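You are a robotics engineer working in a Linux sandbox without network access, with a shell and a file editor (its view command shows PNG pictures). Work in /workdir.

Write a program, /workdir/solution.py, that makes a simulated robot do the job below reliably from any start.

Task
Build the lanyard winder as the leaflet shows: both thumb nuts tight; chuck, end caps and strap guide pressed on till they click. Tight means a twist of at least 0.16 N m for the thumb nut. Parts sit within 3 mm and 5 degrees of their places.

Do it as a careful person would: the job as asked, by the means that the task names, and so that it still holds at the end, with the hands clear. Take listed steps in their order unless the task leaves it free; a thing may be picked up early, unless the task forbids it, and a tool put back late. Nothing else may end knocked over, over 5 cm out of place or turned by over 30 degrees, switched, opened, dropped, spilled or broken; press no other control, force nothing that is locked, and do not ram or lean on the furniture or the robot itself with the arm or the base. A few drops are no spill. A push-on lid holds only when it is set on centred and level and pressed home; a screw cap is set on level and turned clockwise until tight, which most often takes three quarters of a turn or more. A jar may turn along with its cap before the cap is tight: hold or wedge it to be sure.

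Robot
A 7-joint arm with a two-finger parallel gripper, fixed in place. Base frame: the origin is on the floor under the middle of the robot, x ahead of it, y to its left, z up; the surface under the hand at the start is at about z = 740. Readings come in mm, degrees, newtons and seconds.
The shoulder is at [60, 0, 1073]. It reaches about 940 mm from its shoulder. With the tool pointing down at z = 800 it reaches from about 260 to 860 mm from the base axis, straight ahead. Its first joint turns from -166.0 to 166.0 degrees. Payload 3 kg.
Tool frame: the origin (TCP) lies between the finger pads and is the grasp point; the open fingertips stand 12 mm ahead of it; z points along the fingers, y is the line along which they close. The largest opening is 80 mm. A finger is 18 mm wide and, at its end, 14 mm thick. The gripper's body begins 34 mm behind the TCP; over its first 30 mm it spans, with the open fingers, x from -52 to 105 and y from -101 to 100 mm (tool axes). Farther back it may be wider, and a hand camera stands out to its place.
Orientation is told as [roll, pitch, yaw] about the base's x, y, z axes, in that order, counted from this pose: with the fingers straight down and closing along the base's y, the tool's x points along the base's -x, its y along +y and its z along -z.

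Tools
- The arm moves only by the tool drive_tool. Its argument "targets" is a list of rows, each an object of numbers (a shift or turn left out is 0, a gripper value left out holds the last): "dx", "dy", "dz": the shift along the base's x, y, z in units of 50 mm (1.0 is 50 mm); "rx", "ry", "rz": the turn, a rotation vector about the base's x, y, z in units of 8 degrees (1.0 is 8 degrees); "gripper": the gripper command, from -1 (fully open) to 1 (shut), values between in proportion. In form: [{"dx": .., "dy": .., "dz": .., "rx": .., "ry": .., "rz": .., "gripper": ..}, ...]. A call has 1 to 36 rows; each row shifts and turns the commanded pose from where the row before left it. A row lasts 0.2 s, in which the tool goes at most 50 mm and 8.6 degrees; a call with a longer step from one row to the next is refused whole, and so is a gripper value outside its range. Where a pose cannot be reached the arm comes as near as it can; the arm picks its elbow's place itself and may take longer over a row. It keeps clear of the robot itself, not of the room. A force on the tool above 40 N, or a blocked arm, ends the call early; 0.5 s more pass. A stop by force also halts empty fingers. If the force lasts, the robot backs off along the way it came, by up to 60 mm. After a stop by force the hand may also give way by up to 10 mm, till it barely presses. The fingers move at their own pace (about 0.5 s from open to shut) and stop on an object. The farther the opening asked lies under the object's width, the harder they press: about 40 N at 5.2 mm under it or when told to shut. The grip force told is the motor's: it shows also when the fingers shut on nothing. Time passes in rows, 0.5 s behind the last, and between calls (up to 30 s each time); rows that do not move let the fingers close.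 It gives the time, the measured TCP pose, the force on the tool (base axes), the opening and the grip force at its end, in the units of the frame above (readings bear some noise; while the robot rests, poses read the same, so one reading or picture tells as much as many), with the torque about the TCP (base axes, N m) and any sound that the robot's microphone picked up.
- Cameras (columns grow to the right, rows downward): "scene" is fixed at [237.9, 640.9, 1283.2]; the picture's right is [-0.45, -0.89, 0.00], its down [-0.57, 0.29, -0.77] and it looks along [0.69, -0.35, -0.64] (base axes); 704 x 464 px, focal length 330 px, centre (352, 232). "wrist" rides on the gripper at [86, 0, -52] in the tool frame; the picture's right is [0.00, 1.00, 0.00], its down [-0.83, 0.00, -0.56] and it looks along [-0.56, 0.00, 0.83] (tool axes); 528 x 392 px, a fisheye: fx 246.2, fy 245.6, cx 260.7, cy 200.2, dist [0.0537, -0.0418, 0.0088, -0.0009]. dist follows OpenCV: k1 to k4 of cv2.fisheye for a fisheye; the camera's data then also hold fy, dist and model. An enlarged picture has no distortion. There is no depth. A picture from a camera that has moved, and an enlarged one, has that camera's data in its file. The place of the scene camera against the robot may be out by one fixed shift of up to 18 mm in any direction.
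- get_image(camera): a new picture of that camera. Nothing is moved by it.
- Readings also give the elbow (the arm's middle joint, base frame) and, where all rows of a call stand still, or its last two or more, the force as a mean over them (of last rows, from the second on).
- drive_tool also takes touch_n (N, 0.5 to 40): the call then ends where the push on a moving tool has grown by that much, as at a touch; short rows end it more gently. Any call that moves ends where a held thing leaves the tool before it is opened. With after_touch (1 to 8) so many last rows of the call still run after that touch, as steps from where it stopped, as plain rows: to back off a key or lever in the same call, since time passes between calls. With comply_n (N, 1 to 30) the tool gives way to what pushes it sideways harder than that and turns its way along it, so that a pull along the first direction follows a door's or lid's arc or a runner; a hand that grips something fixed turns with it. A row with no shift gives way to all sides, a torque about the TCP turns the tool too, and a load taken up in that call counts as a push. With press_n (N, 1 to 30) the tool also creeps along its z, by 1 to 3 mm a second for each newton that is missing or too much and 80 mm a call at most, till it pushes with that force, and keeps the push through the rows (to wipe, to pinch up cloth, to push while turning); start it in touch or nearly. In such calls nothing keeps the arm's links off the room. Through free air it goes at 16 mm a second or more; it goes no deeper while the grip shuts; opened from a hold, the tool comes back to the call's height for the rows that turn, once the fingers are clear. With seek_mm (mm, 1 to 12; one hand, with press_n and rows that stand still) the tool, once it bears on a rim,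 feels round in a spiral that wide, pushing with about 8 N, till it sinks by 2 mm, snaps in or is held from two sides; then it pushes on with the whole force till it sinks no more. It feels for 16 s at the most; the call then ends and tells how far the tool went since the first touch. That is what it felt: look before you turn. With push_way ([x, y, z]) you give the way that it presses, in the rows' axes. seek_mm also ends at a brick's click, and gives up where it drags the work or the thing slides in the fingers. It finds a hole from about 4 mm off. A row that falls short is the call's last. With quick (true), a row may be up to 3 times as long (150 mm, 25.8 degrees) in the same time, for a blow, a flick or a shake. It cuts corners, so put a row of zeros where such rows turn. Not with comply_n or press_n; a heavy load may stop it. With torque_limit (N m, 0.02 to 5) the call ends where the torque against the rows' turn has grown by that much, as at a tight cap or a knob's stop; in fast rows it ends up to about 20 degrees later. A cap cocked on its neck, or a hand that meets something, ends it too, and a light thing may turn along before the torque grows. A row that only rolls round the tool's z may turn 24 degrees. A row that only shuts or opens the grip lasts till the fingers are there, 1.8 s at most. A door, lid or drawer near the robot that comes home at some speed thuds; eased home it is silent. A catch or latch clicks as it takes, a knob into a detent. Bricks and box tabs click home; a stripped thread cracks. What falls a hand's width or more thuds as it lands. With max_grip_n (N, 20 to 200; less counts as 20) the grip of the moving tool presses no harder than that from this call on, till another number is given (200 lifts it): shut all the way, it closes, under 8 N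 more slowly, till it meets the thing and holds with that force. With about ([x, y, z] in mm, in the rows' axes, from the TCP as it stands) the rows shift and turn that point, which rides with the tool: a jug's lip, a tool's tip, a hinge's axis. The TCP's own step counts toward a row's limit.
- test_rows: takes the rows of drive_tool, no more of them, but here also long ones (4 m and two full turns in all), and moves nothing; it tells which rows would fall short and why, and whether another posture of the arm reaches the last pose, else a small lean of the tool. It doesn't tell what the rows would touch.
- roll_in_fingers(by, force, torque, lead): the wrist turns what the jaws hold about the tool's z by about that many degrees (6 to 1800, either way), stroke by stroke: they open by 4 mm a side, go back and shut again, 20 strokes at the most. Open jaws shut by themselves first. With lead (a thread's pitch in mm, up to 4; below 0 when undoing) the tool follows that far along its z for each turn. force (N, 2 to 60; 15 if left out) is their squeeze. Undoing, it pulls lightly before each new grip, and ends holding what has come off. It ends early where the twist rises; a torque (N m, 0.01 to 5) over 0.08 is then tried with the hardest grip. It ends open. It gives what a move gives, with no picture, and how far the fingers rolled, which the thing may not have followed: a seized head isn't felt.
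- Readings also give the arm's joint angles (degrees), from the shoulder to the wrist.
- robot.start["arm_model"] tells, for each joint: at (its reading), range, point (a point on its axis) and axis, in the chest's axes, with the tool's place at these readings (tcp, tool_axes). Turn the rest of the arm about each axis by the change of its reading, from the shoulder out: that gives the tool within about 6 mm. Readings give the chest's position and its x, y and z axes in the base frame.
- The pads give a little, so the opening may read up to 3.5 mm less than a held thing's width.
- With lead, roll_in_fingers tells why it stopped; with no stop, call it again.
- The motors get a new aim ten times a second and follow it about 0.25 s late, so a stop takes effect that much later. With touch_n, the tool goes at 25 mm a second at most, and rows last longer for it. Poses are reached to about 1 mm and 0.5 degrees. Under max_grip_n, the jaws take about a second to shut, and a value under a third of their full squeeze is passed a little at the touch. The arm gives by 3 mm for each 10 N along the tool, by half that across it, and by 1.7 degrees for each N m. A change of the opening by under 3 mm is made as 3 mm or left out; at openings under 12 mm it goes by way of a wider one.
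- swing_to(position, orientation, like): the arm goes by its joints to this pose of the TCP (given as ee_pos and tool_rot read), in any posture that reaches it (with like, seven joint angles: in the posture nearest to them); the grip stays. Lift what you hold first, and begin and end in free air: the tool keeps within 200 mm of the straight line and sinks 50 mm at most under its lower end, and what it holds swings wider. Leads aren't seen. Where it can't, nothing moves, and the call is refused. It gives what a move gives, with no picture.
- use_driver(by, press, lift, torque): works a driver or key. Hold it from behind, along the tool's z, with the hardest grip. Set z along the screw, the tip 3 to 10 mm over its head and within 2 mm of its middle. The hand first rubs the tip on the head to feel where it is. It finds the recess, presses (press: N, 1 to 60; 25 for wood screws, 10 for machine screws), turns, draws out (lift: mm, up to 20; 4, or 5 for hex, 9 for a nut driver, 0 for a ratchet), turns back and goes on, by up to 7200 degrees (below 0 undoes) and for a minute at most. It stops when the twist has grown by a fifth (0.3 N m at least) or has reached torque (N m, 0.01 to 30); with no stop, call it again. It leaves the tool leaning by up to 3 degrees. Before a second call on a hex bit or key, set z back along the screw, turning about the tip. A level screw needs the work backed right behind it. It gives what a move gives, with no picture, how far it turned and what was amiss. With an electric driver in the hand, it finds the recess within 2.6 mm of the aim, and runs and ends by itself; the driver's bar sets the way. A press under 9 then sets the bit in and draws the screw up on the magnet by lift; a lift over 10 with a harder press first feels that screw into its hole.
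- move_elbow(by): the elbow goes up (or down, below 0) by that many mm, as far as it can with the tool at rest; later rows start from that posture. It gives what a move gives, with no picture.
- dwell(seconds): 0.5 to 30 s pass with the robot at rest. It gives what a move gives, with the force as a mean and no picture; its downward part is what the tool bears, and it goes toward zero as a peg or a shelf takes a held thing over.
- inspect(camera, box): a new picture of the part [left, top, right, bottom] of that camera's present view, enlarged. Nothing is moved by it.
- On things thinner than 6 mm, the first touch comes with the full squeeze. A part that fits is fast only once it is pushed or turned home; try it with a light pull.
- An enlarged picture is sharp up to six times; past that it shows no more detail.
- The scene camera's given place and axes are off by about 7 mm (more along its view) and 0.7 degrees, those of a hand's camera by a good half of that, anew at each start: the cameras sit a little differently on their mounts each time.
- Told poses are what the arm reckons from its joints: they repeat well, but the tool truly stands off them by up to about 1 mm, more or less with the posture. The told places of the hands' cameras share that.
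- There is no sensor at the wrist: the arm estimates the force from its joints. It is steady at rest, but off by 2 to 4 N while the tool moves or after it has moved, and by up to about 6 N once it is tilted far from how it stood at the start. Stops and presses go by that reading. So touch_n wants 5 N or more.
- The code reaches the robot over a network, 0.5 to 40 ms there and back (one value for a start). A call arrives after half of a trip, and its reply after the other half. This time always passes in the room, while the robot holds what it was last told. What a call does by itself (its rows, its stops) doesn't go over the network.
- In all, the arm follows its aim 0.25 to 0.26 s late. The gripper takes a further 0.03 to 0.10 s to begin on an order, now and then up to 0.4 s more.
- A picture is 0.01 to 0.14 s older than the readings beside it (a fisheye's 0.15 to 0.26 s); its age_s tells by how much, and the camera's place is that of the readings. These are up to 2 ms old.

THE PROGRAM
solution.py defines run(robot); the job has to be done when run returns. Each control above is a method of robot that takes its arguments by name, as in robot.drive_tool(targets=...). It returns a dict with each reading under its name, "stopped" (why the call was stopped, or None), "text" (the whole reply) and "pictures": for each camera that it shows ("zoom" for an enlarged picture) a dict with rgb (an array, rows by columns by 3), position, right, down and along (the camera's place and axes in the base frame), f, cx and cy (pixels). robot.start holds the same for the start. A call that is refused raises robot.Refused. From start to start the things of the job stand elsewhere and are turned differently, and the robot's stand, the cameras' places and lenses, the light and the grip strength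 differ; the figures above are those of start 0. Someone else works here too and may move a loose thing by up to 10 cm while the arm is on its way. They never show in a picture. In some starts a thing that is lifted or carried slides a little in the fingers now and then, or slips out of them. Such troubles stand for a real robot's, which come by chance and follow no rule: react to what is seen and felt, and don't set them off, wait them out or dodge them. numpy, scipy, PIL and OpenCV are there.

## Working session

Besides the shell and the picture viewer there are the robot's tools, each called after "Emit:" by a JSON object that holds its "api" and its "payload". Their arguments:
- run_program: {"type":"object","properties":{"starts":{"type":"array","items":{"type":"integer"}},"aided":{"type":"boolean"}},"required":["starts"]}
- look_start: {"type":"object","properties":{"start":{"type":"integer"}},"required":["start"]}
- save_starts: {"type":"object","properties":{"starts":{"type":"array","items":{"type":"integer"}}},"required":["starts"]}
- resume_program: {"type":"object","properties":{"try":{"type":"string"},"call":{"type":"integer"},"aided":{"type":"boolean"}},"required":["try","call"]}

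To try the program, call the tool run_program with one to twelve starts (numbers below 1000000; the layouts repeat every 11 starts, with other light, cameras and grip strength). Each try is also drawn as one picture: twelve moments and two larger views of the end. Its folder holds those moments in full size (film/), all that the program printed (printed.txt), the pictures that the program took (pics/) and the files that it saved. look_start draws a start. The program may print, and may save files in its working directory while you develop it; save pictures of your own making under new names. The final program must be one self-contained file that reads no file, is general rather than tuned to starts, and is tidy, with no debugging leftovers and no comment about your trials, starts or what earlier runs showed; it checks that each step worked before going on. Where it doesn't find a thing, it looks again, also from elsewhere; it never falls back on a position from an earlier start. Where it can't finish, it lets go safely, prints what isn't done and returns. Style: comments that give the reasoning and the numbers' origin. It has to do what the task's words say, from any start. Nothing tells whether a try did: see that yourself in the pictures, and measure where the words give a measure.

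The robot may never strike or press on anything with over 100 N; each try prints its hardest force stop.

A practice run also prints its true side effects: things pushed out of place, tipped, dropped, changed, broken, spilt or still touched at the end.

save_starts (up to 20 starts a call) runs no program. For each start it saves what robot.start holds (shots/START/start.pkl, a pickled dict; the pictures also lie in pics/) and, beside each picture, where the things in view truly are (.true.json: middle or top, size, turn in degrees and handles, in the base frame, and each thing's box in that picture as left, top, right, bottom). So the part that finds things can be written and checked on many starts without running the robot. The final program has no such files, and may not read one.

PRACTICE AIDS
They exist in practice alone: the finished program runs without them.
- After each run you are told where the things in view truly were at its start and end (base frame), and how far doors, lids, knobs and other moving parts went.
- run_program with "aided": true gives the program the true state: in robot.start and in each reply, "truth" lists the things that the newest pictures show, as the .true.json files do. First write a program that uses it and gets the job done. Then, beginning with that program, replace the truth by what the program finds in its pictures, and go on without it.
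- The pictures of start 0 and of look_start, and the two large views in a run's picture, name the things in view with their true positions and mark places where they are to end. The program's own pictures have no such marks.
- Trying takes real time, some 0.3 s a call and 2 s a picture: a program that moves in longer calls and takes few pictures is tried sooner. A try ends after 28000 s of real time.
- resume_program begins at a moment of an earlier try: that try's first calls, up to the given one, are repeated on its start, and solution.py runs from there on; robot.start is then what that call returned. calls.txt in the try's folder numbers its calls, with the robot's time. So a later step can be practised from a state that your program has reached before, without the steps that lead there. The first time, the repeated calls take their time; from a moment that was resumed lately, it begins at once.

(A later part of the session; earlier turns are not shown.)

```bash
cd /workdir && ls && wc -l src/*.py dev/h.py
```

```text
__pycache__
build.sh
dev
lg
pics
runs
shots
solution.py
src
start0
v
    82 src/10_head.py
   201 src/20_shapes.py
   176 src/30_vision.py
   153 src/40_scene.py
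   232 src/50_finding.py
   119 src/60_arm.py
   320 src/70_plans.py
   497 src/80_job.py
   163 dev/h.py
  1943 total
```

```bash
cd /workdir && cat src/80_job.py
```

```text
# ---------------------------------------------------------------- the job


class Job:
    """Looks, fetches and fits, and checks each step before the next."""

    def __init__(self, robot):
        self.arm = Arm(robot)
        self.scene = Scene(self.arm.shoulder)
        self.held = None  # The part in the fingers, with its pose in the tool's frame.
        self.width = 0.0
        self.tried = None  # The last step whose part has been brought over its post.

    # ------------------------------------------------ getting about

    def boxes(self):
        boxes = hand_boxes(self.arm.opening)
        return np.concatenate([boxes, boxes_round(self.held.kind, self.held.pose)]) if self.held else boxes

    def check_hold(self):
        """The pads give by up to 3.5 mm; jaws that have shut further have lost the part."""
        if self.held and self.arm.opening < self.width - 4.5:
            part, self.held = self.held, None
            place = self.scene.surface_under(apply(self.arm.pose @ part.pose, part.kind.middle))
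            self.scene.loose.append(Part(part.kind, part.kind.resting(place, 0)))
            raise Slipped(f'the {part.kind.name} left the fingers')

    def travel(self, goal):
        """Goes to a pose in free air by a way that has been checked for room."""
        legs = route(self.scene, self.arm.pose, goal, self.boxes())
        if legs is None:
            raise Setback('there is no clear way')
        for end, step in legs:
            if end[2, 3] < self.arm.height - 20:
                self.arm.raise_elbow()
            arrived = self.arm.move(end, step)
            self.check_hold()
            if not arrived or np.linalg.norm(difference(self.arm.pose, end)[0]) > 12:
                raise Setback(f'the arm was held up ({self.arm.reply["stopped"]})')

    def lift(self, height):
        """Straight up, and gently at first, since the hand may be close to things."""
        start = self.arm.aim
        self.arm.drive([raised(start, rise) for rise in (2, 5, *np.arange(10, height, 10), height) if rise <= height])
        self.check_hold()

    # ------------------------------------------------ looking

    def survey(self):
        """Finds the plate, the leaflet, the table's ends and the parts, and calibrates the camera."""
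        arm, scene = self.arm, self.scene
        self.find_plate()
        # The leaflet, 270 mm high, stands behind the plate; this pose is 350 mm up and in front of both.
        back = scene.plate @ turn(z=180 * (scene.plate[:2, 1] @ (scene.plate[:2, 3] - arm.shoulder[:2]) < 0))
        arm.move(tool_pose(apply(back, (0, -150, 350)), heading(back[:, 1])), 40)
        arm.rest()
        wide, whole = arm.look(), arm.enlarge(apply(back, (0, 0, 30)), 240)
        scene.plate = fit_plate(whole, PLATE, scene.plate)[0]
        scene.leaflet = search_pose(wide, [LEAFLET_RULES], back @ shift(y=190),
                                    [(200, 7), (110, 5), None, None, None, (20, 2)], axes=back, blur=1.5)[0]
        scene.ends = [self.find_end(wide, back @ turn(z=side) @ shift(x=600), 250, 15) for side in (0, 180)]
        # Views from both sides and from above tell the camera's true mount from the plate's place.
        views = [whole]
        for x, yaw, lean in ((-40, 40, 0), (100, 40, 0), (60, 0, 28), (100, -40, 0), (-40, -40, 0)):
            point = apply(scene.plate, (x, 0, 50))
            pose = aimed_at(point, 290, heading(back[:, 1]) + yaw, lean)
            if scene.clearance([pose], self.boxes())[0] > 20:
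                self.travel(pose)
                arm.rest()
                views.append(arm.enlarge(point, 90))
        arm.mount, scene.plate, agreement = calibrate(views, scene.plate)
        if agreement < 0.55:
            raise Setback('the pictures of the plate do not agree')
        scene.leaflet = search_pose(whole, [LEAFLET_RULES], scene.leaflet,
                                    [(12, 1), (12, 1), None, None, None, (2.5, 0.25)], axes=back, blur=1)[0]
        for side in (0, 1):
            frame = back @ shift(y=-20) @ turn(z=180 * side)
            self.travel(aimed_at(apply(frame, (270, 0, 0)), 480, heading(back[:, 1]), 14))
            arm.rest()
            scene.ends[side] = self.find_end(arm.look(), scene.ends[side], 40, 3)
            for x in (130, 430):
                self.take_in(arm.enlarge(apply(frame, (x, 0, 0)), 250))

    def find_plate(self):
        """Looks for the plate from high up, straight ahead and then to either side."""
        arm, finds = self.arm, []
        arm.grip(80)
        arm.move(moved_to(arm.pose, (*arm.pose[:2, 3], TABLE + 380)), 30)
        for yaw in (0, -45, 45):
            arm.move(turn(z=yaw) @ tool_pose((380, 0, TABLE + 380), 0), 40)
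            arm.rest()
            finds.append(find_plate(arm.look(), TABLE))
            if finds[-1][1] > 0.65:
                break
        self.scene.plate, share = max(finds, key=lambda find: find[1])
        if share < 0.25:
            raise Setback('the plate is not in sight')

    def check_plate(self):
        """Makes sure that the winder stands where it stood; if it doesn't, finds it anew."""
        arm, scene = self.arm, self.scene
        middle = apply(scene.plate, (0, 0, 30))
        if not self.go_to_see(middle, 400):
            return
        view = arm.enlarge(middle, 260)
        if winder_in(view, scene, (0, 0), [])[1] < 0.3:
            plate, agreement = fit_plate(view, scene.winder, find_plate(arm.look(), scene.table)[0])
            if agreement > 0.4:
                for part in scene.mounted:
                    part.put(plate @ inverse(scene.plate) @ part.pose)
                scene.plate = plate

    @staticmethod
    def find_end(view, guess, slack, swing):
        return search_pose(view, [TABLE_END], guess, [(slack, 2.5), None, None, None, None, (swing, 0.5)],
                           axes=guess, blur=0.8)[0]

    def take_in(self, view):
        """Brings the list of loose parts up to date with a picture; gives those that it shows."""
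        sighting = Sighting(view, self.scene, self.held)
        found = sighting.parts()
        unseen = [part for part in self.scene.loose if not sighting.shows(part)]
        for part in found[:]:
            # A part cut by the picture's rim or half hidden is known better from before.
            for twin in [old for old in unseen if np.linalg.norm(old.middle - part.middle) < 8 + old.kind.radius]:
                if twin.score > part.score and not sighting.shows(part):
                    found.remove(part)
                    break
                unseen.remove(twin)
        self.scene.loose = unseen + found
        return found

    def go_to_see(self, point, distance, variant=0):
        """Brings the camera to rest where it sees a point; tells whether there is such a place."""
        for pose in viewpoints(self.scene, point, distance, self.boxes(), variant):
            if route(self.scene, self.arm.pose, pose, self.boxes()) is not None:
                self.travel(pose)
                self.arm.rest()
                return True
        return False

    def look_at(self, point, radius=130, variant=0):
        """Goes to look at what lies round a point; gives the parts seen."""
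        return self.take_in(self.arm.enlarge(point, radius)) if self.go_to_see(point, 2.2 * radius, variant) else []

    def find(self, kind, passed_over):
        """A loose part of this kind, just seen: where one was last seen, near there, or anywhere on the table."""
        scene = self.scene

        def known():
            parts = [part for part in scene.loose if part.kind is kind
                     and all(np.linalg.norm(part.middle - point) > 8 for point in passed_over)]
            return sorted(parts, key=lambda part: (part.score < 0.95, np.linalg.norm(part.middle - self.arm.pose[:3, 3])))

        last = [part.middle for part in known()][:1]
        sweep = [(point, 190, variant) for point in last for variant in (1, 2)]
        sweep += [(apply(scene.plate, (x, y, 0)), 200, variant) for variant in (0, 1)
                  for y, way in ((-170, 1), (110, -1)) for x in (-450, -225, 0, 225, 450)[::way]]
        for spot in [None] + sweep:
            if spot:
                self.look_at(*spot)
            for variant in range(4):
                if not known():
                    break
                aim = known()[0]
                seen = self.look_at(aim.middle, variant=variant)
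                if aim in scene.loose:
                    scene.loose.remove(aim)
                near = [part for part in known() if part in seen and np.linalg.norm(part.middle - aim.middle) < 70]
                if near:
                    return min(near, key=lambda part: np.linalg.norm(part.middle - aim.middle))
        return None

    # ------------------------------------------------ fetching

    def pick(self, part, grasp):
        """Takes a part, unless a last close look shows that it lies otherwise; tells whether it is held."""
        arm, scene, kind = self.arm, self.scene, part.kind
        arm.grip(grasp.opening)
        self.travel(hover_over(part, grasp))
        arm.rest()
        view = arm.enlarge(part.middle, np.hypot(kind.radius, kind.height / 2) + 16)
        pose, edges, _ = max(attitudes(view, scene, kind, part.middle, 6), key=lambda fit: fit[1] - fit[2])
        # From this close a part's edges agree by 0.55 or more, and chance edges by 0.35 at most.
        if edges < 0.42:
            raise Setback(f'the {kind.name} is no longer where it was seen')
        # The grasp follows the part; it turns with it only where flat faces or the crank's handle matter.
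        swing = 0.0
        if not part.upright and tilt_of(part.pose) < 160:
            swing = wrap(heading(pose[:, 2]) - heading(part.pose[:, 2]), 360 / (1 + kind.either_way))
        elif kind in (CRANK, CHUCK, GUIDE):
            swing = wrap(heading(pose[:, 0]) - heading(part.pose[:, 0]), kind.period)
        if abs(swing) > 8 or abs(tilt_of(pose) - tilt_of(part.pose)) > 20:
            part.put(pose)
            return False
        change = shift(*apply(pose, kind.middle)) @ turn(z=swing) @ shift(*-part.middle)
        part.put(pose if kind.teeth and part.upright else change @ part.pose)
        tool = change @ grasp.tool
        if not (arm.move(raised(tool, hover_over(part, grasp)[2, 3] - tool[2, 3] - 4), 4, touch_n=10)
                and arm.move(raised(tool, 5), 4, touch_n=10)):
            raise Setback(f'the hand met something on its way to the {kind.name}')
        if not arm.feel(tool):
            arm.move(raised(arm.pose, 1), 1)
        arm.grip(0)
        if not -4.5 < arm.opening - grasp.width < 2:
            arm.grip(grasp.opening)
            raise Setback(f'the jaws did not close on the {kind.name}')
        scene.loose.remove(part)
        # The hand stands up to 1 mm off its aim; the jaws draw the part along only in their own direction.
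        off = apply(inverse(tool), arm.pose[:3, 3]) * [1, 0, 1]
        self.held, self.width = Part(kind, gripped(part, tool @ shift(*off))), grasp.width
        self.lift(hover_over(part, grasp)[2, 3] - tool[2, 3] + 10)
        return True

    def see_held(self, view):
        """Fits the held part's pose anew, since it may have slid or swung between the pads; gives its agreement."""
        kind, pose = self.held.kind, view.tool @ self.held.pose
        pivot, fits = apply(inverse(self.held.pose), (0, 0, 0)), []
        # A shift along the line of sight hardly shows, so the freer guesses have to fit clearly better.
        for across, along, swing, handicap in ((0, 0, 0, 0), (0, 12, 24, 0.05), (12, 12, 24, 0.1)):
            guess = search_pose(view, kind.solids, pose, [(across, 1), None, (along, 1), None, (swing, 3), None],
                                (), pivot, view.tool, blur=3)[0]
            spread = (0.4 + across / 8, 0.4, 0.25 + along / 8, 0.3, 0.7 + swing / 8, 0.3 + 6 * bool(kind.teeth))
            found, agreement = fit_pose([view], kind.shapes, guess, spread, (), pivot, view.tool)
            fits.append((agreement - handicap, agreement, found))
        _, agreement, pose = max(fits, key=lambda fit: fit[0])
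        self.held.put(inverse(view.tool) @ pose)
        return agreement

    def put_down(self, drop, rest, opening):
        """Sets the held part on the table, by feel, and lets go."""
        arm, scene, kind = self.arm, self.scene, self.held.kind
        self.travel(raised(drop, 30) @ inverse(self.held.pose))
        arm.rest()
        self.see_held(arm.enlarge(apply(arm.pose, self.held.middle), kind.radius + kind.height / 2 + 10))
        tool = clear_of(drop @ inverse(self.held.pose), scene.table - 1, self.width)
        arm.move(raised(tool, 6), 5, touch_n=10) and arm.feel(raised(tool, -1.5), 5)
        self.check_hold()
        self.held = None
        arm.grip(opening)
        scene.loose.append(Part(kind, rest, 1.0))
        self.lift(max(scene.loose[-1].top + 28 - arm.height, 20))

    def fetch(self, step):
        """Ends holding an upright part of the step's kind so that it can go on to its post."""
        passed_over, part = [], None
        for _ in range(10):
            part = part or self.find(step.kind, passed_over)
            if part is None:
                raise Setback(f'no {step.kind.name} can be found or reached')
            grasp = plan(self.scene, part, step)
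            if grasp is None:
                passed_over.append(part.middle)
            elif not self.pick(part, grasp):
                continue
            elif grasp.drop is None:
                return
            else:
                self.put_down(grasp.drop, grasp.rest, grasp.opening)
            part = None
        raise Setback(f'the {step.kind.name} would not come to hand')

    def set_aside(self):
        """Puts the held part down on a free place, in the resting attitude nearest to its own."""
        part = Part(self.held.kind, self.arm.pose @ self.held.pose)
        tilt = tilt_of(part.pose)
        rest = min(part.kind.tilts, key=lambda other: abs(other - tilt))
        righting = turn(*unit(np.cross([0, 0, 1], part.pose[:3, 2])) * (rest - tilt))
        grasp = Grasp(self.arm.pose, self.width, min(self.width + 14, 80))
        grasp.drop = grasp.rest = grounded(part, righting)
        if plan_to_set_down(self.scene, part, [grasp], lambda pose: True) is None:
            raise Setback(f'there is no place to put the {part.kind.name} down')
        self.put_down(grasp.drop, grasp.rest, grasp.opening)

    # ------------------------------------------------ fitting

    def line_up(self, step):
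        """Brings the held part to just over its post, from one picture of both; gives its seat."""
        arm, kind = self.arm, step.kind
        for _ in range(3):
            before = self.held.pose
            seat = best_seat(self.scene, step, before, self.width + 8)[0]
            if seat is None:
                raise Setback(f'the {kind.name} is held so that it cannot go on')
            self.travel(raised(seat, step.rise + 14) @ inverse(before))
            arm.rest()
            view = arm.enlarge(apply(seat, (0, 0, step.rise + 8)), kind.radius + 45)
            self.check_hold()
            if self.see_held(view) < 0.28:
                raise Setback(f'the {kind.name} is not seen in the fingers')
            if np.linalg.norm(np.r_[difference(before, self.held.pose)]) < 4:
                break
        else:
            raise Setback(f'the {kind.name} keeps sliding in the fingers')
        plate, agreement = winder_in(view, self.scene, step.post, [(kind.solids, view.tool @ self.held.pose)])
        if agreement < 0.3:
            raise Setback('the winder is not where it was')
        seat = plate @ inverse(self.scene.plate) @ seat
        for height in (8, 3):
            if not arm.move(raised(seat, step.rise + height) @ inverse(self.held.pose), 2, touch_n=8):
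                raise Setback(f'the {kind.name} met something over its post')
        return seat

    def slide_on(self, step, seat):
        """Lowers the held part on to its post till it is home, or at its thread or its catch."""
        arm, kind = self.arm, step.kind
        home = (seat @ inverse(self.held.pose))[2, 3]
        # The thread takes the nut 8 mm over its seat, and a catch holds a part 1 to 2 mm over it.
        near = 9.5 if kind is NUT else 3.5 if kind in PUSH_FITS else 1.5
        for force, twist in ((8, 1), (8, -2), (14, 3), (20, -4)):
            arm.feel(raised(arm.aim, home - 2 - arm.height), 7)
            self.check_hold()
            short = arm.height - home
            if short < near:
                return
            if kind in (WHITE, BLUE) and short < 11:
                # Tooth stands on tooth: try a fifth of the pitch further, to either side in turn.
                axis = arm.aim @ self.held.pose
                arm.move(raised(axis, 2) @ turn(z=twist * kind.period / 5) @ inverse(self.held.pose), 3)
            else:
                arm.seek(force)
                self.check_hold()
                if arm.height - home < near:
                    return
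        if arm.height - home > step.rise - 3.5:
            raise Setback(f'the {kind.name} does not find its post')

    def push(self, forces):
        """Pushes straight down, harder each time, till a snap is heard; ends with the load taken off."""
        arm = self.arm
        for force in forces:
            # The arm gives by 5 mm for each 10 N at this reach. A stop takes the load off by itself.
            goal = raised(arm.aim, -4 - force / 2)
            if not arm.snapped and arm.feel(goal, force):
                arm.aim = goal
                arm.move(arm.pose, 5)

    def withdraw(self, step):
        """Lifts the hand till the fingertips, or what they hold, clear the post and the part on it."""
        top = max(step.entry, step.foot + step.kind.height) + self.scene.table
        lowest = Part(step.kind, self.arm.pose @ self.held.pose).bottom if self.held else self.arm.height - 13
        self.lift(max(top + 15 - lowest, 5))

    def put_on(self, step):
        """Puts the held part on its post, pushes it home if it has a catch, and lets go."""
        arm, kind = self.arm, step.kind
        self.tried = step
        seat = self.line_up(step)
        arm.snapped = False
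        try:
            self.slide_on(step, seat)
            if kind in PUSH_FITS:
                self.push((14, 22, 29))
            self.held = None
        finally:
            if self.held is None:
                arm.grip(self.width + 8 + 5 * (kind is ROLLER))
            self.withdraw(step)

    def see_mounted(self, step):
        """The part's pose on its post and its height over its seat; None if three looks don't show it there."""
        arm, kind = self.arm, step.kind
        point = apply(self.scene.plate, (*step.post, step.foot + kind.height / 2))
        for variant in range(3):
            if variant == 0 and np.linalg.norm(arm.pose[:3, 3] - point) < 70:
                arm.grip(max(arm.opening, 50))
                arm.rest()
            elif not self.go_to_see(point, 200, variant):
                continue
            pose, above, agreement = seen_on_post(arm.enlarge(point, kind.radius + 40), self.scene, step)
            # A part that is there agrees by 0.55 or more, a bare post by 0.2 at most.
            if agreement > 0.36:
                return pose, above
        return None

    def come_down_to(self, step, tool):
        """Brings the empty hand to a pose on the step's post from straight above; tells whether the way was free."""
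        top = self.scene.table + max(step.entry, step.foot + step.kind.height) + 10 * (step.kind is NUT)
        self.travel(raised(tool, max(top + 22 - tool[2, 3], 5)))
        return self.arm.move(tool, 3, touch_n=8)

    def press_down(self, step, pose):
        """Presses on a part's top with the fingertips, harder than the pads can hold it; tells whether it got to."""
        arm, kind = self.arm, step.kind
        opening = 0 if kind in PUSH_FITS else 10 if kind is ROLLER else 14
        tool = best_turn(self.scene, step, tool_pose(apply(pose, (0, 0, kind.height + 12.2)), heading(pose[:, 0])),
                         hand_boxes(opening))
        if tool is None:
            raise Setback(f'there is no room to press on the {kind.name}')
        arm.grip(opening)
        if not self.come_down_to(step, raised(tool, 5)):
            return False
        # No catch takes more than about 25 N, so a part that has borne 36 N without a sound was home already.
        arm.snapped = False
        arm.feel(raised(tool, -3))
        self.push((20, 30, 36) if kind in PUSH_FITS else (25,))
        return True

    def tighten(self, step, pose, above):
        """Screws down a nut that stands `above` mm over its seat; tells whether the twist rose to TWIST."""
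        arm = self.arm
        # Held 17 mm over its foot, the fingers' wider part passes over the crank's handle. Their tips
        # don't, so the strokes keep to a third of a turn that has room for the open jaws.
        home = tool_pose(apply(pose, (0, 0, 17 - above)), heading(self.scene.plate[:, 0]))
        start = best_turn(self.scene, step, home, hand_boxes(46, 29.5), STROKE)
        if start is None:
            raise Setback('there is no room to turn the thumb nut')
        arm.grip(42)
        if not self.come_down_to(step, raised(start, above)):
            return False
        for _ in range(round((above + 5) / LEAD * 360 / STROKE)):
            reply = arm.note(arm.robot.roll_in_fingers(by=STROKE, force=20, torque=TWIST, lead=LEAD))
            # One stop may be a false alarm; a tight nut stops the next stroke too, at once.
            if 'torque' in str(reply['stopped']) and reply['fingers rolled'] < 8:
                return True
            above = max(above - LEAD * reply['fingers rolled'] / 360, -0.5)
            # The stroke has centred the hand on the nut.
            start = moved_to(start, (*arm.pose[:2, 3], start[2, 3]))
            arm.roll_back(wrap(heading(start[:, 0]) - heading(arm.aim[:, 0]) - 90) + 90)
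            arm.move(raised(start, above), 5)
        return False

    def fit(self, step):
        """Gets a part on to its post, makes it fast, and checks in a picture that it sits at its place."""
        kind = step.kind
        # After a setback over the post, the part may have come down on it all the same.
        if self.tried is not step or self.see_mounted(step) is None:
            self.fetch(step)
            self.put_on(step)
        fast = self.arm.snapped if kind in PUSH_FITS else kind is not NUT
        for remedies_left in (3, 2, 1, 0):
            seen = self.see_mounted(step)
            if seen is None:
                raise Setback(f'the {kind.name} is not on its post')
            pose, above = seen
            # The picture gives the height to 0.8 mm, and 3 mm are allowed.
            if fast and above < 2.2:
                self.scene.mounted.append(Part(kind, raised(pose, -above)))
                self.scene.winder += [solid.placed(*step.post, step.foot) for solid in kind.solids]
                self.arm.snapped = False
                return
            if remedies_left:
                fast = self.tighten(step, pose, above) if kind is NUT else self.press_down(step, pose)
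                self.withdraw(step)
        raise Unfinished(f'the {kind.name} is on its post, but would not go home')

    # ------------------------------------------------ the whole job

    def recover(self):
        """Frees the hand after a setback and looks at what lies under it."""
        arm = self.arm
        arm.rest()
        try:
            self.check_hold()
        except Slipped:
            pass
        spot = self.scene.surface_under(arm.pose[:3, 3])
        if self.scene.off_plate(spot) < 0:
            self.check_plate()
        if self.held:
            self.set_aside()
        self.look_at(spot, 170)

    def persist(self, name, task):
        """Tries a task up to eight times."""
        for attempt in range(8):
            try:
                if attempt and self.scene.ends:
                    self.recover()
                return task()
            except (Setback, self.arm.robot.Refused) as trouble:
                print(f'{name}: {trouble}')
        raise Unfinished(f'{name} failed eight times')

    def leave(self):
        """Lets go of what is held, on the table if it can, and takes the hand up and away from the winder."""
        for move in (lambda: self.held and self.set_aside(),
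                     lambda: self.scene.ends and self.travel(
                         tool_pose(apply(self.scene.plate, (0, -140, 260)), heading(self.scene.plate[:, 1])))):
            try:
                move()
            except (Setback, self.arm.robot.Refused) as trouble:
                print(f'on leaving: {trouble}')
        self.arm.grip(80)


def run(robot):
    job = Job(robot)
    try:
        job.persist('the first look round', job.survey)
        for step in STEPS:
            job.persist(step.name, lambda: job.fit(step))
    except Unfinished as trouble:
        print(f'Stopped: {trouble}. Not done:', '; '.join(step.name for step in STEPS[len(job.scene.mounted):]))
    else:
        print('The winder is built: all parts are seen on their seats, the nuts are tight and the push fits have clicked.')
    job.leave()
```

```bash
cd /workdir && cat src/10_head.py src/20_shapes.py src/60_arm.py
```

```text
"""Builds the lanyard winder as its leaflet shows."""
import copy
import itertools
import math

import cv2
import numpy as np
from scipy.ndimage import map_coordinates
from scipy.spatial.distance import cdist
from scipy.spatial.transform import Rotation

TABLE = 740.0

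# ---------------------------------------------------------------- poses
# A pose is a 4 x 4 matrix, in mm. Angles are in degrees throughout.


def shift(x=0.0, y=0.0, z=0.0):
    pose = np.eye(4)
    pose[:3, 3] = x, y, z
    return pose


def turn(x=0.0, y=0.0, z=0.0):
    """The pose that turns by this rotation vector."""
    pose = np.eye(4)
    pose[:3, :3] = cv2.Rodrigues(np.radians([x, y, z]).astype(float))[0]
    return pose


def inverse(pose):
    out = np.eye(4)
    out[:3, :3] = pose[:3, :3].T
    out[:3, 3] = -pose[:3, :3].T @ pose[:3, 3]
    return out


def apply(pose, points):
    return np.asarray(points, float) @ pose[:3, :3].T + pose[:3, 3]


def rotation_vector(pose):
    return Rotation.from_matrix(pose[:3, :3]).as_rotvec(degrees=True)


def difference(start, goal):
    """The shift and the rotation vector, in base axes, that lead from one pose to another."""
    return goal[:3, 3] - start[:3, 3], rotation_vector(goal @ inverse(start))


def between(start, goal, share):
    step, spin = difference(start, goal)
    pose = turn(*spin * share) @ start
    pose[:3, 3] = start[:3, 3] + step * share
    return pose


def moved_to(pose, point):
    out = pose.copy()
    out[:3, 3] = point
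    return out


def heading(vector):
    return math.degrees(math.atan2(vector[1], vector[0]))


def wrap(angle, period=360.0):
    return (angle + period / 2) % period - period / 2


def tilt_of(pose):
    return math.degrees(math.acos(np.clip(pose[2, 2], -1, 1)))


DOWN = np.diag([-1.0, 1.0, -1.0, 1.0])


def tool_pose(point, yaw, lean=0.0):
    """Fingers down at yaw, then leant about their closing line; a lean above 0 lifts the camera."""
    return shift(*point) @ turn(z=yaw) @ turn(y=lean) @ DOWN


# ---------------------------------------------------------------- shapes
# All sizes were measured on enlarged pictures of the kit, from several sides.


def line(a, b, spacing):
    """Points along a straight edge and its direction at each."""
    length = np.linalg.norm(b - a)
    count = int(np.clip(length / spacing, 2, 40))
    return a + np.outer((np.arange(count) + 0.5) / count, b - a), np.tile((b - a) / length, (count, 1))


class Solid:
    """A turned body, or with `longer` a block, given by (height, radius or half width) pairs.

    `longer` is how much more a block's half length along y is than its half width. `mouth` is the
    radius of a hole in the top face and `socket` that of one in the bottom face. The rims at the
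    `soft` entries are too rounded or hidden to be looked for.
    """

    def __init__(self, profile, at=(0, 0), longer=None, mouth=0.0, socket=0.0, soft=()):
        self.z, self.r = np.array(profile, float).T
        self.at = np.array([at[0], at[1], 0.0])
        self.longer, self.mouth, self.socket, self.soft = longer, mouth, socket, soft

    def placed(self, x, y, z):
        solid = copy.copy(self)
        solid.at, solid.z = self.at + (x, y, 0), self.z + z
        return solid

    def across(self, points):
        x, y = points[..., 0] - self.at[0], points[..., 1] - self.at[1]
        if self.longer is None:
            return np.hypot(x, y)
        return np.maximum(abs(x), abs(y) - self.longer)

    def contains(self, points, skin=0.15):
        z = points[..., 2]
        radius = np.interp(z, self.z + np.arange(len(self.z)) * 1e-6, self.r)
        return (z > self.z[0] + skin) & (z < self.z[-1] - skin) & (self.across(points) < radius - skin)

    def rim(self, z, r, count):
        if self.longer is None:
            a = np.arange(count) * 2 * np.pi / count
            return np.c_[r * np.cos(a), r * np.sin(a), np.full(count, z)] + self.at
        return np.array([[i * r, j * (r + self.longer), z] for i, j in ((1, 1), (-1, 1), (-1, -1), (1, -1))]) + self.at

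    def hull(self):
        return np.vstack([self.rim(z, r, 24) for z, r in zip(self.z, self.r)])

    def cloud(self):
        """Points on its surface, at most 10 mm apart, to keep the hand away from."""
        levels = [(z, r) for z, r in zip(self.z, self.r)]
        levels += [(z, np.interp(z, self.z, self.r)) for z in np.arange(self.z[0] + 10, self.z[-1] - 4, 10)]
        rims = [self.rim(z, r, int(8 + r)) for z, r in levels]
        if self.longer is not None:
            rims += [line(rim[j - 1], rim[j], 8)[0] for rim in rims for j in range(4)]
        return np.vstack(rims)

    def edges(self, eye, spacing):
        """Points and directions along the rims and, as seen from `eye`, the flanks."""
        pieces = [(np.zeros((0, 3)), np.zeros((0, 3)))]

        def circle(z, r):
            ring = self.rim(z, r, int(np.clip(6.3 * r / spacing, 12, 90)))
            return ring, np.cross([0, 0, 1 / r], ring - self.at)

        for i, (z, r) in enumerate(zip(self.z, self.r)):
            flank = i > 0 and z - self.z[i - 1] > 1.9 and r == self.r[i - 1]
            if self.longer is None:
                if i not in self.soft:
                    pieces.append(circle(z, r))
                sight = eye - self.at
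                if flank and np.hypot(*sight[:2]) > r:
                    spread = math.acos(r / np.hypot(*sight[:2]))
                    for a in math.atan2(sight[1], sight[0]) + np.array([-spread, spread]):
                        foot = self.at + [r * math.cos(a), r * math.sin(a), self.z[i - 1]]
                        pieces.append(line(foot, foot + [0, 0, z - self.z[i - 1]], spacing))
            else:
                corners = self.rim(z, r, 4)
                for j in range(4):
                    if i not in self.soft:
                        pieces.append(line(corners[j], corners[j - 1], spacing))
                    if flank:
                        pieces.append(line(corners[j], corners[j] - [0, 0, z - self.z[i - 1]], spacing))
        pieces += [circle(z, r) for z, r in ((self.z[-1], self.mouth), (self.z[0], self.socket)) if r]
        return np.vstack([p[0] for p in pieces]), np.vstack([p[1] for p in pieces])


class Lines:
    """Straight edges, given by their ends, that hide nothing."""

    def __init__(self, ends):
        self.ends = np.array(ends, float)
        self.at = self.ends.mean((0, 1))

    def contains(self, points):
        return np.zeros(points.shape[:-1], bool)

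    def edges(self, eye, spacing):
        pieces = [line(a, b, spacing) for a, b in self.ends]
        return np.vstack([p[0] for p in pieces]), np.vstack([p[1] for p in pieces])


class Teeth(Lines):
    """A gear's teeth, 10 mm high, the first along x. Each has a ridge, eaves 3 mm lower and a narrow tip."""

    def __init__(self, count, root, tip):
        tooth = np.array([[(root, 0, 10), (tip, 0, 10)], [(tip, 0, 1), (tip, 0, 9)],
                          [(root, 2.3, 7), (tip, 0.6, 8)], [(root, -2.3, 7), (tip, -0.6, 8)]])
        super().__init__(np.vstack([apply(turn(z=360 * k / count), tooth) for k in range(count)]))
        self.count = count

    def hull(self):
        return self.ends[1::4].reshape(-1, 3)

    def cloud(self):
        return self.ends[:, 1]


# The base plate's frame: x along it from the crank's end, y toward the leaflet, z up from the table.
PLATE_HALF = (174.5, 64.5)
PLATE_TOP = 14.0
GEAR_POSTS = [(-110.4, 0.0), (-31.8, 0.0), (13.9, 0.0)]
ROLLER_POSTS = [(77.0, -30.0), (101.0, 28.0), (125.0, -30.0)]
GUIDE_POST = (152.9, 28.0)
PLATE = (
    [Solid([(0, PLATE_HALF[0]), (PLATE_TOP, PLATE_HALF[0])], longer=PLATE_HALF[1] - PLATE_HALF[0], soft=(0,))]
    + [Solid([(14, 6), (48.3, 6), (49.5, 4), (60.8, 4), (61.8, 3)], at, soft=(0, 2, 3)) for at in GEAR_POSTS[:2]]
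    + [Solid([(14, 6), (47, 6), (49, 4)], GEAR_POSTS[2], soft=(0,))]
    + [Solid([(14, 7), (71.5, 7), (72, 4), (108.8, 4), (110, 2.85)], at, soft=(0, 2)) for at in ROLLER_POSTS]
    + [Solid([(14, 7.8), (60, 7.8), (60, 5), (67.8, 5), (70, 3.6)], GUIDE_POST, longer=0, soft=(0,))])

PLATE_CLOUD = np.vstack([solid.cloud() for solid in PLATE[1:]] + [
    [(x, y, PLATE_TOP) for x in np.linspace(-175, 175, 36) for y in np.linspace(-65, 65, 14)]])

# The leaflet's frame: x along its lower edge from the middle, y toward its back. It is 420 x 300 mm,
# leans back by 28.6 degrees on a foot as deep as it leans, and is ruled into 4 x 3 fields.
LEAFLET_FACE = shift(z=2) @ turn(x=-28.6)
LEAFLET_RULES = Lines(apply(
    LEAFLET_FACE, [[(x, 0, 6), (x, 0, 270)] for x in (-210, -202, -101, 0, 101, 202, 210)]
    + [[(-202, 0, z), (202, 0, z)] for z in (-1, 7, 95, 183, 271)]))
LEAFLET_CLOUD = np.vstack([
    apply(LEAFLET_FACE, [(x, 3, z) for x in np.linspace(-208, 208, 43) for z in np.linspace(0, 300, 31)]),
    [(x, y, -1) for x in (-208, 208) for y in np.linspace(5, 165, 17)]])
TABLE_END = Lines([[(0, -280, 0), (0, 0, 0)], [(0, 0, 0), (0, 280, 0)]])


class Kind:
    """A kind of part. Its frame has z up along its axis from its foot, as it sits on the winder.

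    `tint` is its colour against the table's (see `Sighting`) as (palest, deepest, tolerance), and `light`
    the range of its top's lightness. `period` is the turn about z after which it looks the same (0 if round), `lying` the
    tilt at which it rests on its side; `either_way` tells that it has no top and bottom.
    """

    def __init__(self, name, solids, tint, light=(-9, 9), teeth=None, period=0.0, lying=90.0, either_way=False):
        self.name, self.solids, self.teeth, self.tint, self.light = name, solids, teeth, tint, light
        self.period, self.lying, self.either_way = period, lying, either_way
        self.tilts = (0, lying, 180)[:3 - either_way] if lying else (0,)
        self.shapes = solids + [teeth] * bool(teeth)
        self.hulls = [shape.hull() for shape in self.shapes]
        self.cloud = np.vstack([shape.cloud() for shape in self.shapes])
        self.hull = np.vstack(self.hulls)
        self.height = self.hull[:, 2].max()
        self.radius = np.hypot(*self.hull[:, :2].T).max()
        self.middle = np.array([0, 0, self.height / 2])

    def resting(self, place, yaw, tilt=0.0):
        """Its pose with its middle straight over `place`, a point of the surface that bears it."""
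        pose = turn(z=yaw) @ turn(y=tilt) @ shift(*-self.middle)
        return shift(*place) @ shift(z=-apply(pose, self.hull)[:, 2].min()) @ pose


def wheel(root, *spigot):
    return Solid([(0, root), (10, root), (10, 12.9), (24, 12.9), *spigot], mouth=6.3, socket=6.3, soft=(0,))


GREY = ((-0.06, 0.125), (-0.14, 0.28), 0.055)
HANDLE = Solid([(10, 4.8), (17, 4.8), (20, 6.2), (48, 6.2), (50, 4.2)], (-43, 0), soft=(1, 2, 3))
BUSH = Kind('brass bush', [Solid([(0, 10.85), (11, 10.85)], mouth=7.0, socket=7.0)],
            ((0.03, -0.26), (0.27, -1.2), 0.14), either_way=True)
CRANK = Kind('crank wheel', [wheel(50.2), HANDLE], ((0.28, -0.02), (0.72, -1.0), 0.12),
             teeth=Teeth(36, 50.2, 56.5), period=360, lying=None)
WHITE = Kind('white gear', [wheel(20.3)], ((-0.05, 0.095), (-0.11, 0.2), 0.045), (0.0, 9),
             teeth=Teeth(16, 20.3, 26.5), period=360 / 16, lying=134)
BLUE = Kind('blue gear', [wheel(17.4, (24, 8.8), (32, 8.8))], ((-0.19, 0.41), (-0.75, 0.82), 0.12),
            teeth=Teeth(14, 17.4, 23.5), period=360 / 14, lying=124)
NUT = Kind('thumb nut', [Solid([(0, 11), (3, 11), (3, 14.6), (14.6, 14.6), (15, 14.2)], mouth=5.1, socket=5.1,
                               soft=(1, 4))], GREY, (-9, -0.35))
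CHUCK = Kind('chuck', [Solid([(0, 13), (21, 13)], socket=9.5), Solid([(21, 6.1), (42, 6.1)], longer=28.7)],
             ((0.04, -0.5), (0.17, -1.7), 0.11), period=180, lying=108)
ROLLER = Kind('roller', [Solid([(0, 13.5), (2.5, 13.5), (2.5, 11), (25.5, 11), (25.5, 13.5), (28, 13.5)],
                               mouth=5.2, socket=5.2)], GREY, (-0.4, 0.2), either_way=True)
CAP = Kind('end cap', [Solid([(0, 8), (12, 8), (14, 6)], socket=4.8)], ((0.46, -0.01), (0.95, 0.02), 0.17))
GUIDE = Kind('strap guide', [Solid([(0, 10), (15, 10)], longer=0)] + [
    Solid([(15, 3.4), (42, 3.4)], (6.2 * i, 6.2 * j), longer=0, soft=(0,)) for i in (-1, 1) for j in (-1, 1)],
    ((-0.42, 0.11), (-1.3, 0.21), 0.11), period=90)
KINDS = [CRANK, CHUCK, WHITE, BLUE, GUIDE, ROLLER, NUT, BUSH, CAP]


# ---------------------------------------------------------------- moving the arm


class Setback(Exception):
    """A try went wrong in a way that a fresh look and another try may mend."""


class Unfinished(Exception):
    """The job cannot be finished."""


class Slipped(Setback):
    """The part has left the fingers."""


def tilt_and_yaw(pose, shoulder):
    """A tool pose as a tilt (a rotation vector) after a yaw, the yaw counted as the last joint has to turn."""
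    way = pose[:3, 2]
    tilt = unit(np.cross([0, 0, -1], way)) * math.degrees(math.acos(np.clip(-way[2], -1, 1)))
    expected = heading(pose[:3, 3] - shoulder) - Posture(pose[None], shoulder).last_joint[0]
    return tilt, expected + wrap(heading(-(turn(*-tilt) @ pose)[:3, 0]) - expected)


def glide(start, goal, shoulder, step):
    """Poses from one pose to another, `step` mm apart at most, turning the way that the last joint allows."""
    ends = [np.hstack([pose[:3, 3], *tilt_and_yaw(pose, shoulder)]) for pose in (start, goal)]
    change = ends[1] - ends[0]
    # One degree moves the ends of the hand by 2 mm; a row may turn by 8.6 degrees.
    spin = np.linalg.norm(change[3:6]) + abs(change[6])
    count = max(1, math.ceil(max(np.linalg.norm(change[:3]) / step, spin / min(step / 2, 8))))
    return [shift(*x[:3]) @ turn(*x[3:6]) @ turn(z=x[6]) @ DOWN for x in np.linspace(*ends, count + 1)[1:]]


def raised(pose, height):
    return shift(z=height) @ pose


class Arm:
    """The robot's controls in terms of poses, with its latest readings."""

    def __init__(self, robot):
        self.robot = robot
        self.shoulder = np.add(robot.start['chest position'], robot.start['arm_model']['point'][0])
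        self.mount = TOLD_MOUNT
        self.lens = View(robot.start['pictures']['wrist'], TOLD_MOUNT, 0)
        self.snapped = False
        self.note(robot.start)

    def note(self, reply, aim=None):
        """Takes in the readings. `aim` is the pose that was commanded, unless the call chose its own."""
        self.reply = reply
        self.pose = shift(*reply['ee_pos'])
        self.pose[:3, :3] = Rotation.from_euler('xyz', reply['tool_rot'], degrees=True).as_matrix() @ DOWN[:3, :3]
        self.opening = reply['gripper_width']
        self.snapped |= any(sound in str(reply.get('heard')) for sound in ('snap', 'click'))
        # Rows count from the commanded pose, which isn't told. The joints stick and slip within 1 mm and half
        # a degree of it, so it is reckoned along and drawn a little toward each reading.
        if aim is None or reply['stopped'] or np.linalg.norm(np.r_[difference(aim, self.pose)] / [2, 2, 2, 1, 1, 1]) > 1.5:
            self.aim = self.pose
        else:
            self.aim = between(aim, self.pose, 0.25)
        return reply

    @property
    def height(self):
        return self.pose[2, 3]

    def drive(self, poses, **options):
        """Goes through some poses, one a row; tells whether it got to the last without a stop."""
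        for first in range(0, len(poses), 36):
            batch = poses[first:first + 36]
            steps = [np.r_[difference(*pair)] / [50, 50, 50, 8, 8, 8] for pair in zip([self.aim] + batch, batch)]
            rows = [dict(zip(('dx', 'dy', 'dz', 'rx', 'ry', 'rz'), map(float, step))) for step in steps]
            if self.note(self.robot.drive_tool(targets=rows, **options), None if 'press_n' in options else batch[-1])['stopped']:
                return False
        return True

    def move(self, goal, step, **options):
        return self.drive(glide(self.aim, goal, self.shoulder, step), **options)

    def feel(self, goal, touch=6.0):
        """Goes on till it touches, at 6 mm a second: stops come late, and at 25 mm a second they reach 80 N."""
        return self.move(goal, 1.2, touch_n=touch)

    def seek(self, force):
        """Feels round for the post under a part that bears on its rim, then pushes the part on with this force."""
        self.note(self.robot.drive_tool(targets=[{}] * 3, press_n=force, seek_mm=5, push_way=[0, 0, -1]))

    def roll_back(self, angle):
        """Turns the hand anticlockwise about its own axis; such rows may turn by 24 degrees."""
        turns = np.linspace(0, angle, math.ceil(abs(angle) / 23) + 1)[1:]
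        self.drive([self.aim @ turn(z=-part) for part in turns])

    def grip(self, opening):
        self.note(self.robot.drive_tool(targets=[{'gripper': 1 - float(np.clip(opening, 0, 80)) / 40}]), self.aim)

    def raise_elbow(self):
        """The elbow drifts sideways as the tool turns, while clearances are reckoned with it up."""
        if np.linalg.norm(Posture(self.pose[None], self.shoulder).elbow[0] - self.reply['elbow']) > 45:
            self.note(self.robot.move_elbow(by=200))

    def rest(self):
        """The fisheye's pictures are up to 0.26 s old, so the arm must have stood still that long."""
        self.note(self.robot.dwell(seconds=0.5), self.aim)

    def look(self):
        return View(self.robot.get_image(camera='wrist')['pictures']['wrist'], self.mount, self.opening)

    def enlarge(self, point, radius):
        """An enlarged picture of what lies within `radius` mm of a point."""
        local = apply(inverse(self.pose @ self.mount), point)
        size = np.array(self.lens.rgb.shape[1::-1])
        # Past six times there is no more detail, and the rim of the fisheye doesn't enlarge well.
        half = np.clip(self.lens.focal[0] * math.atan(radius / np.linalg.norm(local)), 48, 150)
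        middle = np.clip(self.lens.pixels(local), np.array([40, 2]) + half, size - [40, 2] - half)
        box = [int(value) for value in np.r_[middle - half, middle + half]]
        return View(self.robot.inspect(camera='wrist', box=box)['pictures']['zoom'], self.mount, self.opening)
```

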